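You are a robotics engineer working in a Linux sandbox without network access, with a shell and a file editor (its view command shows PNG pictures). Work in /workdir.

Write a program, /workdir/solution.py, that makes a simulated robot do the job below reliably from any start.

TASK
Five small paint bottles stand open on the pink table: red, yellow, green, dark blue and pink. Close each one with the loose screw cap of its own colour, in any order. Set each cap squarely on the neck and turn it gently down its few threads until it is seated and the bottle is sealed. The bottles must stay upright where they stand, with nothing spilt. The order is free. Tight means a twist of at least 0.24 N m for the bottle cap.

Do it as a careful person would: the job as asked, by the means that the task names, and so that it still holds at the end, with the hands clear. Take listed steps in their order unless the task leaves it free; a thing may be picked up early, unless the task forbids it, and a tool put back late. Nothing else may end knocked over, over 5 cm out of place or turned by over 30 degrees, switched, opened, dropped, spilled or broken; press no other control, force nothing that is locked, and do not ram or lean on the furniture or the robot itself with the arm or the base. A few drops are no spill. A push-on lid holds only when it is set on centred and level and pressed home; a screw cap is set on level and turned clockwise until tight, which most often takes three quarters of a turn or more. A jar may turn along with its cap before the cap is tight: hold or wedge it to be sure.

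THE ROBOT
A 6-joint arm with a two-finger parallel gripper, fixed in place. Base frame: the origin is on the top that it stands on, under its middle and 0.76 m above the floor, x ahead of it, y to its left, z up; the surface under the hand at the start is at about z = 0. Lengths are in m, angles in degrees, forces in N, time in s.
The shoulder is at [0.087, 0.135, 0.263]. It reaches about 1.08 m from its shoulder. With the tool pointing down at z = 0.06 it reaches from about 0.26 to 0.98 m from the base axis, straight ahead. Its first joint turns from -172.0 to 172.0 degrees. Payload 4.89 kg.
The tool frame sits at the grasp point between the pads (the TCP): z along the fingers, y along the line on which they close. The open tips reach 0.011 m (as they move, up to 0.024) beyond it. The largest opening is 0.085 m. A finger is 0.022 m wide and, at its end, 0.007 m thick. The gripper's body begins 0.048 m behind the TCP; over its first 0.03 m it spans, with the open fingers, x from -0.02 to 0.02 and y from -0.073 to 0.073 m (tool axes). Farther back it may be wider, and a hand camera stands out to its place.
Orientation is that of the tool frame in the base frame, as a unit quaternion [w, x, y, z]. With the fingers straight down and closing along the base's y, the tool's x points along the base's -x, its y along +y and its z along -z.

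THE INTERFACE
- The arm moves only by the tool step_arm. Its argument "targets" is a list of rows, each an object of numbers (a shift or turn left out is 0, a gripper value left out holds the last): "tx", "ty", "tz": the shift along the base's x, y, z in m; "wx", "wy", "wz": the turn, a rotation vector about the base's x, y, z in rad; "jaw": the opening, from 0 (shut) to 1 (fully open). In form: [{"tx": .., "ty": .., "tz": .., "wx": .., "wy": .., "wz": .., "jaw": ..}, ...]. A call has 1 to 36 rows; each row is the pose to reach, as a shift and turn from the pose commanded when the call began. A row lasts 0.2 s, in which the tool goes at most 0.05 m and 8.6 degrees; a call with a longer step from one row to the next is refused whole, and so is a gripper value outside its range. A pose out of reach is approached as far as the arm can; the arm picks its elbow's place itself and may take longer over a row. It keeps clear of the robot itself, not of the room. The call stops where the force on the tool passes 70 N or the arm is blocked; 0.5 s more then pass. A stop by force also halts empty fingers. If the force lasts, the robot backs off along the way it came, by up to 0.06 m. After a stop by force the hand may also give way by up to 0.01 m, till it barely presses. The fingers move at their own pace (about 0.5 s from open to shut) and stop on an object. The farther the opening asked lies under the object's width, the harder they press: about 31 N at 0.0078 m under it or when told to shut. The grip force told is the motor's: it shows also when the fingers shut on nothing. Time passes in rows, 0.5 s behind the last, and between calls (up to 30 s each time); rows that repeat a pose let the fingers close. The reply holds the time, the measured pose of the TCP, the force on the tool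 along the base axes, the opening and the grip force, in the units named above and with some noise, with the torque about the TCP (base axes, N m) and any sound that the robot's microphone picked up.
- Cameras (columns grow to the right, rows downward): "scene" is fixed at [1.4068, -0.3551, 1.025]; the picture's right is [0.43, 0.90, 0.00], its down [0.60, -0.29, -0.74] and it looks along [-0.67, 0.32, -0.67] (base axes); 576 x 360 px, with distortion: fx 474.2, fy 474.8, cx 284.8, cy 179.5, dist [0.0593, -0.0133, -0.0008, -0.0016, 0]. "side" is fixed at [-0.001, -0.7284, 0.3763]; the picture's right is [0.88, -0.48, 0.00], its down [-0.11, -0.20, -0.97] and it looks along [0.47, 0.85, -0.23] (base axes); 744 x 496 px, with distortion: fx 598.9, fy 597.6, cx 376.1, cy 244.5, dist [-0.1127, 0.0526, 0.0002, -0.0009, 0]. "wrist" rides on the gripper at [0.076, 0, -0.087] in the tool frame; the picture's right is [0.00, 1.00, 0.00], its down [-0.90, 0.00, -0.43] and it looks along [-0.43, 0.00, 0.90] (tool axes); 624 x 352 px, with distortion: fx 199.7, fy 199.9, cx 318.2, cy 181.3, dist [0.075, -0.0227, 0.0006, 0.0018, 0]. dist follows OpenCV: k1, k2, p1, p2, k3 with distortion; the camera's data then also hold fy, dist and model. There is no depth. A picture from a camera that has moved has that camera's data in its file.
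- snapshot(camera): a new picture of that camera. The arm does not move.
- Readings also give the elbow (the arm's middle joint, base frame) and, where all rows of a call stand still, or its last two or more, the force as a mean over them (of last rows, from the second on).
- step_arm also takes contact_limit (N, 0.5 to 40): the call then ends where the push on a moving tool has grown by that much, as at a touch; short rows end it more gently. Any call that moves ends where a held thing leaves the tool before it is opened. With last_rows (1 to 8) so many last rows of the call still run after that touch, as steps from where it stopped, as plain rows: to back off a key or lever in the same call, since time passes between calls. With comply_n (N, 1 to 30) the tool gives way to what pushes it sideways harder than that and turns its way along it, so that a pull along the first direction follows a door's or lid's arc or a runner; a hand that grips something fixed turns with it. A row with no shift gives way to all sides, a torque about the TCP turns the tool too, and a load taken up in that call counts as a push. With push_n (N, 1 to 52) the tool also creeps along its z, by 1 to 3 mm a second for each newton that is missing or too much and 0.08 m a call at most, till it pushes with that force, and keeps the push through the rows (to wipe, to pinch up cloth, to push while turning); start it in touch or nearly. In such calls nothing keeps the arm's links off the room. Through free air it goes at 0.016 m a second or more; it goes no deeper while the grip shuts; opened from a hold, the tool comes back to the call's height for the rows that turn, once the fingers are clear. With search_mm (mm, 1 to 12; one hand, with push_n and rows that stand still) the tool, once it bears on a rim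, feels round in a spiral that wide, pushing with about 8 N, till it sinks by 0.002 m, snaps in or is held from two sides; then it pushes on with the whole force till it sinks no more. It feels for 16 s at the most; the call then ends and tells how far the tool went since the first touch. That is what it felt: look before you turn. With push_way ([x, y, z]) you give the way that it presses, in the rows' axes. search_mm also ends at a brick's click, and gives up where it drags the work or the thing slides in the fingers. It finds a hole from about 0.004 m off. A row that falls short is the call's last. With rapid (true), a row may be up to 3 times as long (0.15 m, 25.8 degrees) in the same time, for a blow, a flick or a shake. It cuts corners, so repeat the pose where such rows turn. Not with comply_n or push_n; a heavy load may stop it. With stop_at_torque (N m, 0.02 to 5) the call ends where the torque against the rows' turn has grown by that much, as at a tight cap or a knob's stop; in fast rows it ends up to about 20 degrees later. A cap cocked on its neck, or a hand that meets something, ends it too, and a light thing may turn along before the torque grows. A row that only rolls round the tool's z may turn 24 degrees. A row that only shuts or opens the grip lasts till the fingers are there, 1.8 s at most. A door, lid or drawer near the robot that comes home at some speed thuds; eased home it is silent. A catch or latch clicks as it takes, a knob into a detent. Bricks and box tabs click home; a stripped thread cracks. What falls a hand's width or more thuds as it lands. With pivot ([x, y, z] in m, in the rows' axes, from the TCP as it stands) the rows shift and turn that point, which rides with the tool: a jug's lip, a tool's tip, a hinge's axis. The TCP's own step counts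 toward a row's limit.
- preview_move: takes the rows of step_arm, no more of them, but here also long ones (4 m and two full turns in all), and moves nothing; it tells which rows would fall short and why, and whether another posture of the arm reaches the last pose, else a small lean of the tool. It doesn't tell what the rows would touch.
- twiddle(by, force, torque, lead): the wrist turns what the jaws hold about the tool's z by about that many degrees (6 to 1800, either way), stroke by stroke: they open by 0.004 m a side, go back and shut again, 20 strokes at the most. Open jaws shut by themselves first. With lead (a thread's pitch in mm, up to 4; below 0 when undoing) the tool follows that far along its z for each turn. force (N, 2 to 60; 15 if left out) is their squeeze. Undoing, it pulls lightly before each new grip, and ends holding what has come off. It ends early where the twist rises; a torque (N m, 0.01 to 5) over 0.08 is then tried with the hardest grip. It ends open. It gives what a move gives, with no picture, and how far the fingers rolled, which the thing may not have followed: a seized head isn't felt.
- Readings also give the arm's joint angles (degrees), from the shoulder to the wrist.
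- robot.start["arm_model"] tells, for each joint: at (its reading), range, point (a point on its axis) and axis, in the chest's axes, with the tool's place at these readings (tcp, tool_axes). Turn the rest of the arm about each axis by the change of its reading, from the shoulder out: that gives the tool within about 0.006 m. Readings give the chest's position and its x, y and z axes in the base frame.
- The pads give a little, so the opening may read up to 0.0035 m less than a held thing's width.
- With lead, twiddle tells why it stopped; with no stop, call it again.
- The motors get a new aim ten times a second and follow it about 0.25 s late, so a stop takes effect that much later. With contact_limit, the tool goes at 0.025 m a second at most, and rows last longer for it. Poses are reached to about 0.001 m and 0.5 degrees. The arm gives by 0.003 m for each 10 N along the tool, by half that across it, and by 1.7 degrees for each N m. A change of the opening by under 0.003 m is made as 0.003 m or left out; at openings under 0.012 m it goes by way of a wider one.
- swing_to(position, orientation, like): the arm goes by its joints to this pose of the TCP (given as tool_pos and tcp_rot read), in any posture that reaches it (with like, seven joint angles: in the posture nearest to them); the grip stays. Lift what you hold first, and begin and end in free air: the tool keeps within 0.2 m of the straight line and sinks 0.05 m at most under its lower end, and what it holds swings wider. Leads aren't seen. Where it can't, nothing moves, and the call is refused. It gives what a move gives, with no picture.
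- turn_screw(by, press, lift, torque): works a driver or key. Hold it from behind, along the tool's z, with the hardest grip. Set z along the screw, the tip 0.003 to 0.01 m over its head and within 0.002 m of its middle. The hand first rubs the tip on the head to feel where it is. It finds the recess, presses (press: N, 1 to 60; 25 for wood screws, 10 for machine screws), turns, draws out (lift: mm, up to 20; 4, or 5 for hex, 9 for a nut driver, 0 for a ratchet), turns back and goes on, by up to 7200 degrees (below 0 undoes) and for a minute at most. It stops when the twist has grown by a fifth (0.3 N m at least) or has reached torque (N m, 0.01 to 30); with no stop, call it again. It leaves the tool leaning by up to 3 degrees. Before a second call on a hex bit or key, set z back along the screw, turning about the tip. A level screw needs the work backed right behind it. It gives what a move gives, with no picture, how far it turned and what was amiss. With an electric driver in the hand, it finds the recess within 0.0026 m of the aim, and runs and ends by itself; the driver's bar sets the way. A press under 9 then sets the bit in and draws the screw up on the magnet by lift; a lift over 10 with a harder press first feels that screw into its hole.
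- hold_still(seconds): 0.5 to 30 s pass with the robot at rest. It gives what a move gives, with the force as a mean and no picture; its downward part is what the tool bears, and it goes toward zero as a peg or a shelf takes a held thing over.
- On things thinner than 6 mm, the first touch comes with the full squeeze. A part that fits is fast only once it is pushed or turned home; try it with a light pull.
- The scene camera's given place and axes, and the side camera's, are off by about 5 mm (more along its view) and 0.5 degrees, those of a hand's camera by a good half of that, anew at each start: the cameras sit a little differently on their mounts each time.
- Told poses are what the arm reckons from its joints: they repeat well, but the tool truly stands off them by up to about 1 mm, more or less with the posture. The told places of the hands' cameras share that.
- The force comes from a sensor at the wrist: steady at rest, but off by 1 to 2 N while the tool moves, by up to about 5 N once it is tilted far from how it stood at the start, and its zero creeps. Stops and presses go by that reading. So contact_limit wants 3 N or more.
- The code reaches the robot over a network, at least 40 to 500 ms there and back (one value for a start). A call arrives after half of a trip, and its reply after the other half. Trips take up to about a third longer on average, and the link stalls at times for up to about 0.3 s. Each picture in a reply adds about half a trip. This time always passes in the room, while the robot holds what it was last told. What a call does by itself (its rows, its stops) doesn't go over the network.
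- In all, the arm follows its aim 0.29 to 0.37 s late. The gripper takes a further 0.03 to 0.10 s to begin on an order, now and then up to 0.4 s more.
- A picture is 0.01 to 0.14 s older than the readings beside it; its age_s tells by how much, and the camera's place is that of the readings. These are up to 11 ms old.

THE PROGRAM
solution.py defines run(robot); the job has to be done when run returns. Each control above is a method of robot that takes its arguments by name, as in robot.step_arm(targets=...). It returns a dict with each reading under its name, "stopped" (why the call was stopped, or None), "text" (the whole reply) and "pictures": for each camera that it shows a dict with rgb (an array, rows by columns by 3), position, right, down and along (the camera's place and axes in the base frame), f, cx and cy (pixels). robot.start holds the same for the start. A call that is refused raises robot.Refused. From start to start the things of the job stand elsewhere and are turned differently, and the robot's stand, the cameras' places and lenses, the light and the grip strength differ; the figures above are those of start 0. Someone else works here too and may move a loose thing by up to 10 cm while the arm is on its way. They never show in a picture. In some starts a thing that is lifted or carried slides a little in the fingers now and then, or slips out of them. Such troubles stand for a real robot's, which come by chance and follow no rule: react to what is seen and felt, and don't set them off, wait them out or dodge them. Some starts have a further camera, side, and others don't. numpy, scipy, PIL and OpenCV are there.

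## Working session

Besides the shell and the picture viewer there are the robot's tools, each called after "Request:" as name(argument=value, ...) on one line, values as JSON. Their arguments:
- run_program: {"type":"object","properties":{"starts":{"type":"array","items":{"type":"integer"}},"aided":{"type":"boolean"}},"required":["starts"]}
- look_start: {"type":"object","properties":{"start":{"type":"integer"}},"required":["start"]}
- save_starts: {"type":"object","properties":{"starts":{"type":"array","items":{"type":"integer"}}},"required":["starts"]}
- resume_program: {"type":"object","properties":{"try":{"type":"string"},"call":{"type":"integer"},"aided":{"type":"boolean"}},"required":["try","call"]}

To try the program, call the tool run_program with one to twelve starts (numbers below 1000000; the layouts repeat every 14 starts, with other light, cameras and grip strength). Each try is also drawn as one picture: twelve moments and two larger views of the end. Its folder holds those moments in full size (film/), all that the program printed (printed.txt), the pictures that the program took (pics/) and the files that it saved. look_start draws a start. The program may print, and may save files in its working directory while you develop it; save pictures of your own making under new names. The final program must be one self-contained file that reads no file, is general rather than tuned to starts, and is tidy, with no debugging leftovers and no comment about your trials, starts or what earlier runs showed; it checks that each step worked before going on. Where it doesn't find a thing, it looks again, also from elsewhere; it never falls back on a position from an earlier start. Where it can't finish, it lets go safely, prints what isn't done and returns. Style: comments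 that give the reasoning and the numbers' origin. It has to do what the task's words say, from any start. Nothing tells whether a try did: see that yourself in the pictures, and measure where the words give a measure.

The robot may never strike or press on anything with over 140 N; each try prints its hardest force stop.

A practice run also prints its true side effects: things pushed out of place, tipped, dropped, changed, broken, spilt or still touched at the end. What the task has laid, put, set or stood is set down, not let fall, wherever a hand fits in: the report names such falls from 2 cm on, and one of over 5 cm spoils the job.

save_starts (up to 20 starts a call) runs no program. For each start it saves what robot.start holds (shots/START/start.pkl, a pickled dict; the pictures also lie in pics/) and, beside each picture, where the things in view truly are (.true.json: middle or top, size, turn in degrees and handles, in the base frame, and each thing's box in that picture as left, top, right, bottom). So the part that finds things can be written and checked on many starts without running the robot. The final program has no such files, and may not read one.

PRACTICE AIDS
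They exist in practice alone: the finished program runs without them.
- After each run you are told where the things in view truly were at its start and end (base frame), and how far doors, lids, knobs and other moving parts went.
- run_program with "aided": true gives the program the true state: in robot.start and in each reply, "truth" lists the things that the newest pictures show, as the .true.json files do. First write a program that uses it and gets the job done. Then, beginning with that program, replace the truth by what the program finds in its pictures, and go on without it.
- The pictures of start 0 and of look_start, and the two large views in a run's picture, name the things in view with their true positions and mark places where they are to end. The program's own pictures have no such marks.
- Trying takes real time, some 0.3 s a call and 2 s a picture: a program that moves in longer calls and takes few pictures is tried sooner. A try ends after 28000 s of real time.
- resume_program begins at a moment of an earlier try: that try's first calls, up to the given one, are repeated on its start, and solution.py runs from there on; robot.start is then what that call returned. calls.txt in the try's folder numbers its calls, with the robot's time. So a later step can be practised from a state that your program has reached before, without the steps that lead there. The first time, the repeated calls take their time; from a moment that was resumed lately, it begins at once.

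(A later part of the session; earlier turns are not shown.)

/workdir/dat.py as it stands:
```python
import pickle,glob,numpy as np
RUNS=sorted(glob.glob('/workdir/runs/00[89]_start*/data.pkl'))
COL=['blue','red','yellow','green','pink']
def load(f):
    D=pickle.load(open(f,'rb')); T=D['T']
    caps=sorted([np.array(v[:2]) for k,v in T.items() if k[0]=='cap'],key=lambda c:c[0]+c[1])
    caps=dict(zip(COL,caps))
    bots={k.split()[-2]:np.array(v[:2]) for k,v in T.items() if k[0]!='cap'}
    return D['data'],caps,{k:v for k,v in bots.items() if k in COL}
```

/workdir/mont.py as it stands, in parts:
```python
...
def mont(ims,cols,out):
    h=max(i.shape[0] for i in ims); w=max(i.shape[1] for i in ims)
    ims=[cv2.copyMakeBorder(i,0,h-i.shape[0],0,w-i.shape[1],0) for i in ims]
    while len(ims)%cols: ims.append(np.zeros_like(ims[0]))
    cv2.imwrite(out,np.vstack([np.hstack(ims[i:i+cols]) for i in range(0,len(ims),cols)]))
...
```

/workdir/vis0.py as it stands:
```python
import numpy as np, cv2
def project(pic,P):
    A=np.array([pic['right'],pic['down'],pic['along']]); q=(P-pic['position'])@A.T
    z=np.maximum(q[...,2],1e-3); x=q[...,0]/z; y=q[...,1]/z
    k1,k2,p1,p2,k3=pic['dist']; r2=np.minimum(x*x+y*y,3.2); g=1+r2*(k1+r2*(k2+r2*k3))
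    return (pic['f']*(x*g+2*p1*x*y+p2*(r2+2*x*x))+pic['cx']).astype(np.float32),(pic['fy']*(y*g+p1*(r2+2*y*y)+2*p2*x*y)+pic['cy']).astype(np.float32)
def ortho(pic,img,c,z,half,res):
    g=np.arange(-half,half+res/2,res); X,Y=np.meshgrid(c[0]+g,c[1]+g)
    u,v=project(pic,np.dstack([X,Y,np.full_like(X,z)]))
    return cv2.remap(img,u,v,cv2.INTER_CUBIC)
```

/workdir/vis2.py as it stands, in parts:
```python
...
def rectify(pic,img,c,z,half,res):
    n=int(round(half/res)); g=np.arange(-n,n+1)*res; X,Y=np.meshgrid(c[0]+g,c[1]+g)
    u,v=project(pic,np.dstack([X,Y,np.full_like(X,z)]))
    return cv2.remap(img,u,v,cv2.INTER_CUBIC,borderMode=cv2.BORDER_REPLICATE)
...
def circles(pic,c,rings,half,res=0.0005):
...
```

View /tmp/a.png

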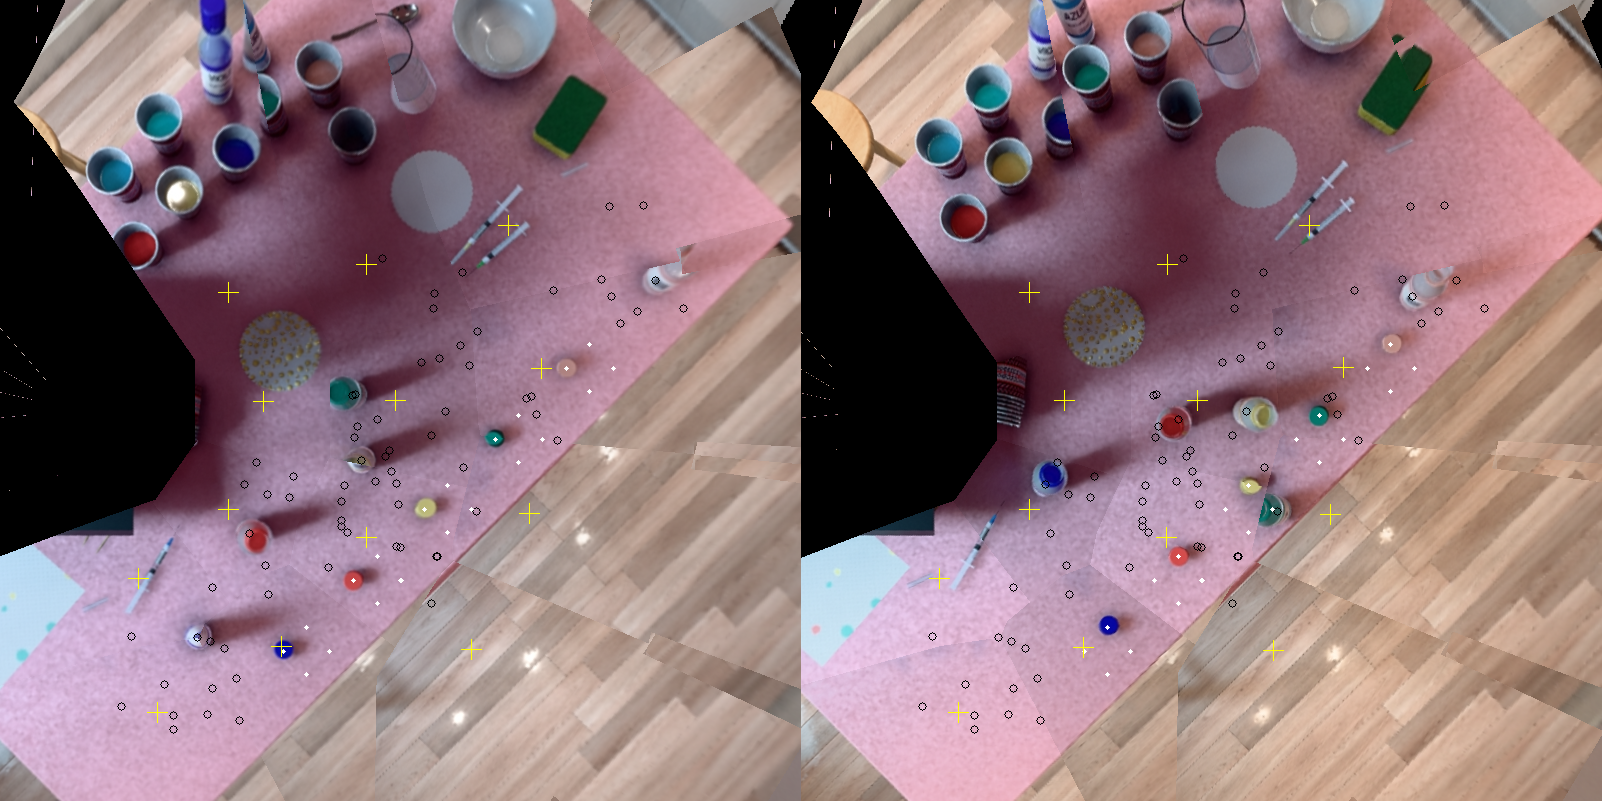

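```bash
cd /workdir; cat > /tmp/q.py <<'E'
import sys,pickle; sys.path.insert(0,'/workdir')
from dat import *; from vis2 import *
np.set_printoptions(precision=2,suppress=True,linewidth=220)
s=pickle.load(open('shots/0/start.pkl','rb')); print(s['arm_model']); print(s.keys())
for kind,z,rad in (('bot',0.1,0.007),('cap',0.016,0.009)):
  P={k:[] for k in COL}
  for f in RUNS:
    D,caps,bots=load(f)
    for k in COL:
        c=(bots if kind=='bot' else caps)[k]
        for d in D:
            if d['tag'][0]=='top' and np.linalg.norm(d['tag'][3]-c)<0.003:
                p,s=circles(d['pic'],c,[(0.021,0.075),(0.0105,0.11)] if kind=='bot' else [(0.014,0.016)],0.012)
                m=rectify(d['pic'],d['pic']['rgb'],p,z,rad*0.7,0.001).reshape(-1,3).mean(0)
                P[k].append(m/m.sum())
  for k in COL: print(kind,k[:3],np.mean(P[k],0),np.min(P[k],0),np.max(P[k],0))
E
python3 /tmp/q.py; cat runs/007_start0/printed.txt | tail -30 | cut -c1-260
```

```text
{'at': [-11.4, 7.41, 0.0, 106.17, 113.54, 90.01, -11.4], 'range': [[-170.0, 170.0], [-95.0, 112.0], [0.0, 0.0], [2.0, 164.0], [-66.0, 273.0], [-170.0, 170.0], [-175.0, 175.0]], 'point': [[0.06, 0.0, 0.0], [0.0873, 0.1353, 0.0], [0.0873, 0.1353, 0.0], [0.1151, -0.004, 0.4215], [0.4673, -0.075, 0.2647], [0.4924, 0.0495, 0.2647], [0.5903, 0.0297, 0.1646]], 'axis': [[0.0, 0.0, 1.0], [0.1977, 0.9803, 0.0], [0.0, 0.0, 0.0], [0.1977, 0.9803, 0.0], [-0.1977, -0.9803, 0.0], [-0.9803, 0.1977, 0.0007], [-0.0008, 0.0, -1.0]], 'slides': [False, False, False, False, False, False, False], 'tcp': [0.5902, 0.0297, 0.0226], 'tool_axes': [[-1.0, 0.0, 0.0008], [0.0, 1.0, 0.0], [-0.0008, 0.0, -1.0]]}
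dict_keys(['stopped', 'text', 'time', 'tool_pos', 'tcp_rot', 'contact_force', 'ft_torque', 'gripper_width', 'finger_force', 'joint angles', 'elbow', 'chest position', 'chest axes', 'pictures', 'arm_model'])
bot blu [0.02 0.01 0.97] [0.01 0.   0.95] [0.04 0.01 0.99]
bot red [0.69 0.15 0.17] [0.63 0.1  0.14] [0.76 0.18 0.2 ]
bot yel [0.42 0.39 0.2 ] [0.39 0.38 0.14] [0.47 0.4  0.22]
bot gre [0.   0.51 0.48] [0.   0.5  0.48] [0.01 0.52 0.49]
bot pin [0.42 0.29 0.29] [0.38 0.26 0.27] [0.47 0.3  0.33]
cap blu [0.04 0.06 0.9 ] [0.02 0.04 0.85] [0.07 0.08 0.93]
cap red [0.61 0.19 0.19] [0.58 0.12 0.06] [0.82 0.21 0.22]
cap yel [0.39 0.37 0.24] [0.37 0.37 0.14] [0.5  0.38 0.25]
cap gre [0.02 0.51 0.47] [0.01 0.5  0.46] [0.03 0.53 0.49]
cap pin [0.41 0.3  0.29] [0.4  0.29 0.26] [0.45 0.3  0.3 ]
cmd [ -4.5   1.9 -22.2] F [-0.2 -0.7 53.1] t 57.0 p [0.5166, -0.0282, 0.1367] e 119.9 -0.1 -0.5 F [-0.7, -0.7, 52.6] T [0.08, 0.03, 0.02] w 0.0 21.3   | bot [0.517, -0.027, 0.055] -14/0 | cap [0.517, -0.027, 0.106] -104/0
cmd [ -5.3   1.8 -25.6] F [ 0.6  0.9 62.7] t 58.9 p [0.5166, -0.0284, 0.1366] e 119.9 -0.1 -0.1 F [0.7, 1.1, 62.5] T [0.07, 0.01, 0.01] w 0.0 20.9   | bot [0.517, -0.027, 0.055] -14/0 | cap [0.517, -0.027, 0.106] -104/0
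cmd [ -5.    2.1 -25.3] F [-0.8 -0.9 63. ] t 60.8 p [0.5166, -0.0284, 0.1366] e 119.7 -0.1 -0.1 F [-1.0, -1.2, 62.9] T [0.07, 0.02, 0.02] w 0.0 21.4   | bot [0.517, -0.027, 0.055] -14/0 | cap [0.517, -0.027, 0.106] -104/0
turn t 62.1 p [0.5166, -0.0284, 0.1366] e 115.9 -0.1 -0.1 F [-0.7, -1.4, 60.6] T [0.0, 0.03, 0.05] w 0.0 21.2   | bot [0.517, -0.027, 0.055] -14/0 | cap [0.517, -0.027, 0.106] -108/0
turn t 63.4 p [0.5164, -0.0284, 0.1366] e 112.0 -0.2 0.1 F [-0.2, -1.8, 60.0] T [0.04, 0.06, 0.09] w 0.0 21.5   | bot [0.517, -0.027, 0.055] -14/0 | cap [0.517, -0.027, 0.106] -112/0
turn t 64.7 p [0.5163, -0.0284, 0.1365] e 108.2 -0.4 0.1 F [-0.2, -2.0, 60.3] T [0.02, 0.04, 0.13] w 0.0 21.3   | bot [0.517, -0.027, 0.055] -14/0 | cap [0.517, -0.027, 0.106] -116/0
turn t 65.8 p [0.5163, -0.0282, 0.1365] e 104.2 -0.3 -0.1 F [-0.4, -1.6, 60.4] T [0.0, 0.04, 0.15] w 0.0 21.0   | bot [0.517, -0.027, 0.055] -14/0 | cap [0.517, -0.027, 0.106] -120/0
turn t 66.9 p [0.5162, -0.0282, 0.1364] e 100.4 -0.4 0.1 F [-0.6, -1.8, 60.6] T [0.01, -0.02, 0.19] w 0.0 21.1   | bot [0.517, -0.027, 0.055] -14/0 | cap [0.517, -0.027, 0.106] -124/0
turn t 68.0 p [0.5162, -0.0281, 0.1364] e 96.3 -0.1 -0.1 F [-0.6, -1.4, 60.1] T [-0.02, -0.03, 0.23] w 0.0 20.5   | bot [0.517, -0.027, 0.055] -15/0 | cap [0.517, -0.027, 0.106] -128/0
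turn t 69.3 p [0.5161, -0.0281, 0.1364] e 92.3 -0.3 0.0 F [-0.5, -1.3, 60.4] T [-0.06, 0.0, 0.26] w 0.0 21.0   | bot [0.517, -0.027, 0.055] -15/0 | cap [0.517, -0.027, 0.105] -132/0
turn t 70.4 p [0.5161, -0.028, 0.1363] e 88.4 -0.3 -0.0 F [-0.2, -0.8, 60.4] T [-0.12, 0.05, 0.27] w 0.0 21.3   | bot [0.517, -0.027, 0.055] -15/0 | cap [0.517, -0.027, 0.105] -136/0
turn t 71.5 p [0.5164, -0.0279, 0.1366] e 84.5 0.2 0.0 F [-3.0, 0.7, 61.1] T [-0.07, 0.16, 0.36] w 0.0 21.0   | bot [0.517, -0.027, 0.055] -16/0 | cap [0.517, -0.027, 0.105] -140/0
turn t 72.8 p [0.5166, -0.0277, 0.1366] e 80.8 -0.2 0.1 F [-1.0, 2.1, 61.0] T [0.07, 0.04, 0.34] w 0.0 20.6   | bot [0.518, -0.027, 0.055] -20/0 | cap [0.518, -0.027, 0.105] -143/0
turn t 74.0 p [0.5167, -0.0278, 0.1366] e 76.8 -0.2 -0.0 F [1.1, 1.1, 59.6] T [0.08, -0.01, 0.41] w 0.0 20.6   | bot [0.518, -0.027, 0.055] -24/0 | cap [0.518, -0.027, 0.105] -147/0
turn t 75.1 p [0.5167, -0.0279, 0.1366] e 72.8 0.0 -0.2 F [-0.7, -1.2, 60.1] T [0.0, 0.0, 0.37] w 0.0 21.5   | bot [0.518, -0.028, 0.055] -28/0 | cap [0.518, -0.027, 0.105] -151/0
turn t 76.4 p [0.5166, -0.0279, 0.1366] e 68.8 0.1 0.1 F [0.5, 1.0, 59.7] T [-0.02, -0.04, 0.35] w 0.0 20.9   | bot [0.518, -0.027, 0.055] -31/0 | cap [0.518, -0.027, 0.105] -155/0
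turn t 77.7 p [0.5164, -0.0278, 0.1366] e 64.6 -0.2 -0.0 F [0.0, -1.0, 60.4] T [-0.1, 0.06, 0.41] w 0.0 21.0   | bot [0.518, -0.028, 0.055] -35/0 | cap [0.518, -0.028, 0.105] -158/0
turn t 78.8 p [0.5166, -0.0277, 0.1366] e 60.8 0.3 0.2 F [-3.4, 0.2, 60.6] T [0.01, 0.12, 0.34] w 0.0 21.0   | bot [0.518, -0.027, 0.055] -39/0 | cap [0.518, -0.027, 0.105] -162/0
rest t 80.5 p [0.5166, -0.0276, 0.1366] e 60.4 0.1 -0.1 F [0.1, 1.6, 60.3] T [0.06, 0.0, 0.23] w 0.0 20.8   | bot [0.518, -0.027, 0.055] -39/0 | cap [0.518, -0.027, 0.105] -162/0
rest t 85.4 p [0.5165, -0.0276, 0.1366] e 60.0 0.1 -0.1 F [0.9, 0.9, 59.9] T [0.18, 0.02, 0.04] w 0.0 20.6   | bot [0.518, -0.027, 0.055] -40/0 | cap [0.518, -0.027, 0.105] -163/0
turn 0.24 t 86.4 p [0.5165, -0.0277, 0.1369] e 59.1 -0.1 0.1 F [-0.6, 0.4, 5.3] T [-0.01, 0.03, -0.01] w 0.0 20.8 stopped in row 3: the torque grew by the amount asked; the commanded pose is now the measured one  | bot [0.518, -0.027, 0.055] -41/0 | cap [0.518
rest t 92.3 p [0.5164, -0.0277, 0.1369] e 59.2 -0.1 0.1 F [0.0, 0.4, 4.9] T [-0.01, 0.06, 0.01] w 0.0 21.3   | bot [0.518, -0.027, 0.055] -40/0 | cap [0.518, -0.027, 0.106] -164/0
turn 0.28 t 94.4 p [0.5166, -0.0281, 0.137] e 47.5 -0.2 -0.2 F [0.2, -0.3, 3.3] T [0.01, 0.02, 0.03] w 0.0 21.4   | bot [0.518, -0.028, 0.055] -50/0 | cap [0.518, -0.028, 0.106] -173/0
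rest t 100.3 p [0.5166, -0.0281, 0.1369] e 47.5 -0.2 -0.2 F [0.2, -0.6, 3.1] T [0.06, 0.02, 0.02] w 0.0 20.9   | bot [0.518, -0.028, 0.055] -50/0 | cap [0.518, -0.028, 0.106] -173/0
turn 0.32 t 102.2 p [0.5165, -0.0277, 0.137] e 35.5 -0.1 -0.2 F [-0.5, 0.1, 3.4] T [-0.07, 0.03, 0.02] w 0.0 20.6   | bot [0.518, -0.028, 0.055] -62/0 | cap [0.518, -0.028, 0.106] 175/0
rest t 108.1 p [0.5164, -0.0278, 0.1369] e 35.5 -0.1 -0.2 F [-0.5, -0.1, 3.4] T [-0.02, 0.03, 0.0] w 0.0 20.9   | bot [0.518, -0.028, 0.055] -62/0 | cap [0.518, -0.028, 0.106] 175/0
turn 0.36 t 110.0 p [0.5164, -0.028, 0.137] e 23.7 -0.0 -0.1 F [-0.2, 0.1, 3.4] T [-0.02, 0.01, 0.03] w 0.0 21.0   | bot [0.518, -0.028, 0.055] -70/0 | cap [0.518, -0.028, 0.106] 167/0
rest t 115.9 p [0.5164, -0.028, 0.1369] e 23.7 -0.1 -0.1 F [0.0, 0.3, 3.5] T [-0.05, 0.03, 0.01] w 0.0 21.3   | bot [0.518, -0.028, 0.055] -70/0 | cap [0.518, -0.028, 0.106] 167/0
up t 118.2 p [0.5165, -0.028, 0.1383] e 23.7 -0.1 -0.1 F [0.4, 0.1, -0.2] T [-0.02, 0.06, 0.0] w 0.0 25.4   | bot [0.518, -0.028, 0.055] -70/0 | cap [0.518, -0.028, 0.106] 167/0
up t 119.3 p [0.5167, -0.0282, 0.1885] e 23.7 -0.1 -0.1 F [0.5, -0.3, -0.1] T [0.03, 0.07, 0.0] w 0.0 25.3   | bot [0.518, -0.028, 0.055] -70/0 | cap [0.518, -0.028, 0.106] 167/0
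```

```bash
cd /workdir; cat > /tmp/m.py <<'E'
import sys,pickle; sys.path.insert(0,'/workdir')
from vis0 import *; from mont import mont
ims=[]
for k in (0,3,5,8,11,13):
    s=pickle.load(open(f'shots/{k}/start.pkl','rb')); p=s['pictures']['scene']
    o=ortho(p,p['rgb'],(0.45,-0.1),0,0.7,0.005)[::-1]
    b=cv2.blur(o,(5,5)).astype('f')+8
    m=(b[...,0]*b[...,2]/b[...,1]**2)
    ims+=[o[:,:,::-1],cv2.applyColorMap(np.clip((m-0.8)*255/0.8,0,255).astype('uint8'),cv2.COLORMAP_JET)]
mont(ims,6,'/tmp/a.png')
E
python3 /tmp/m.py
```

```text
(no output)
```

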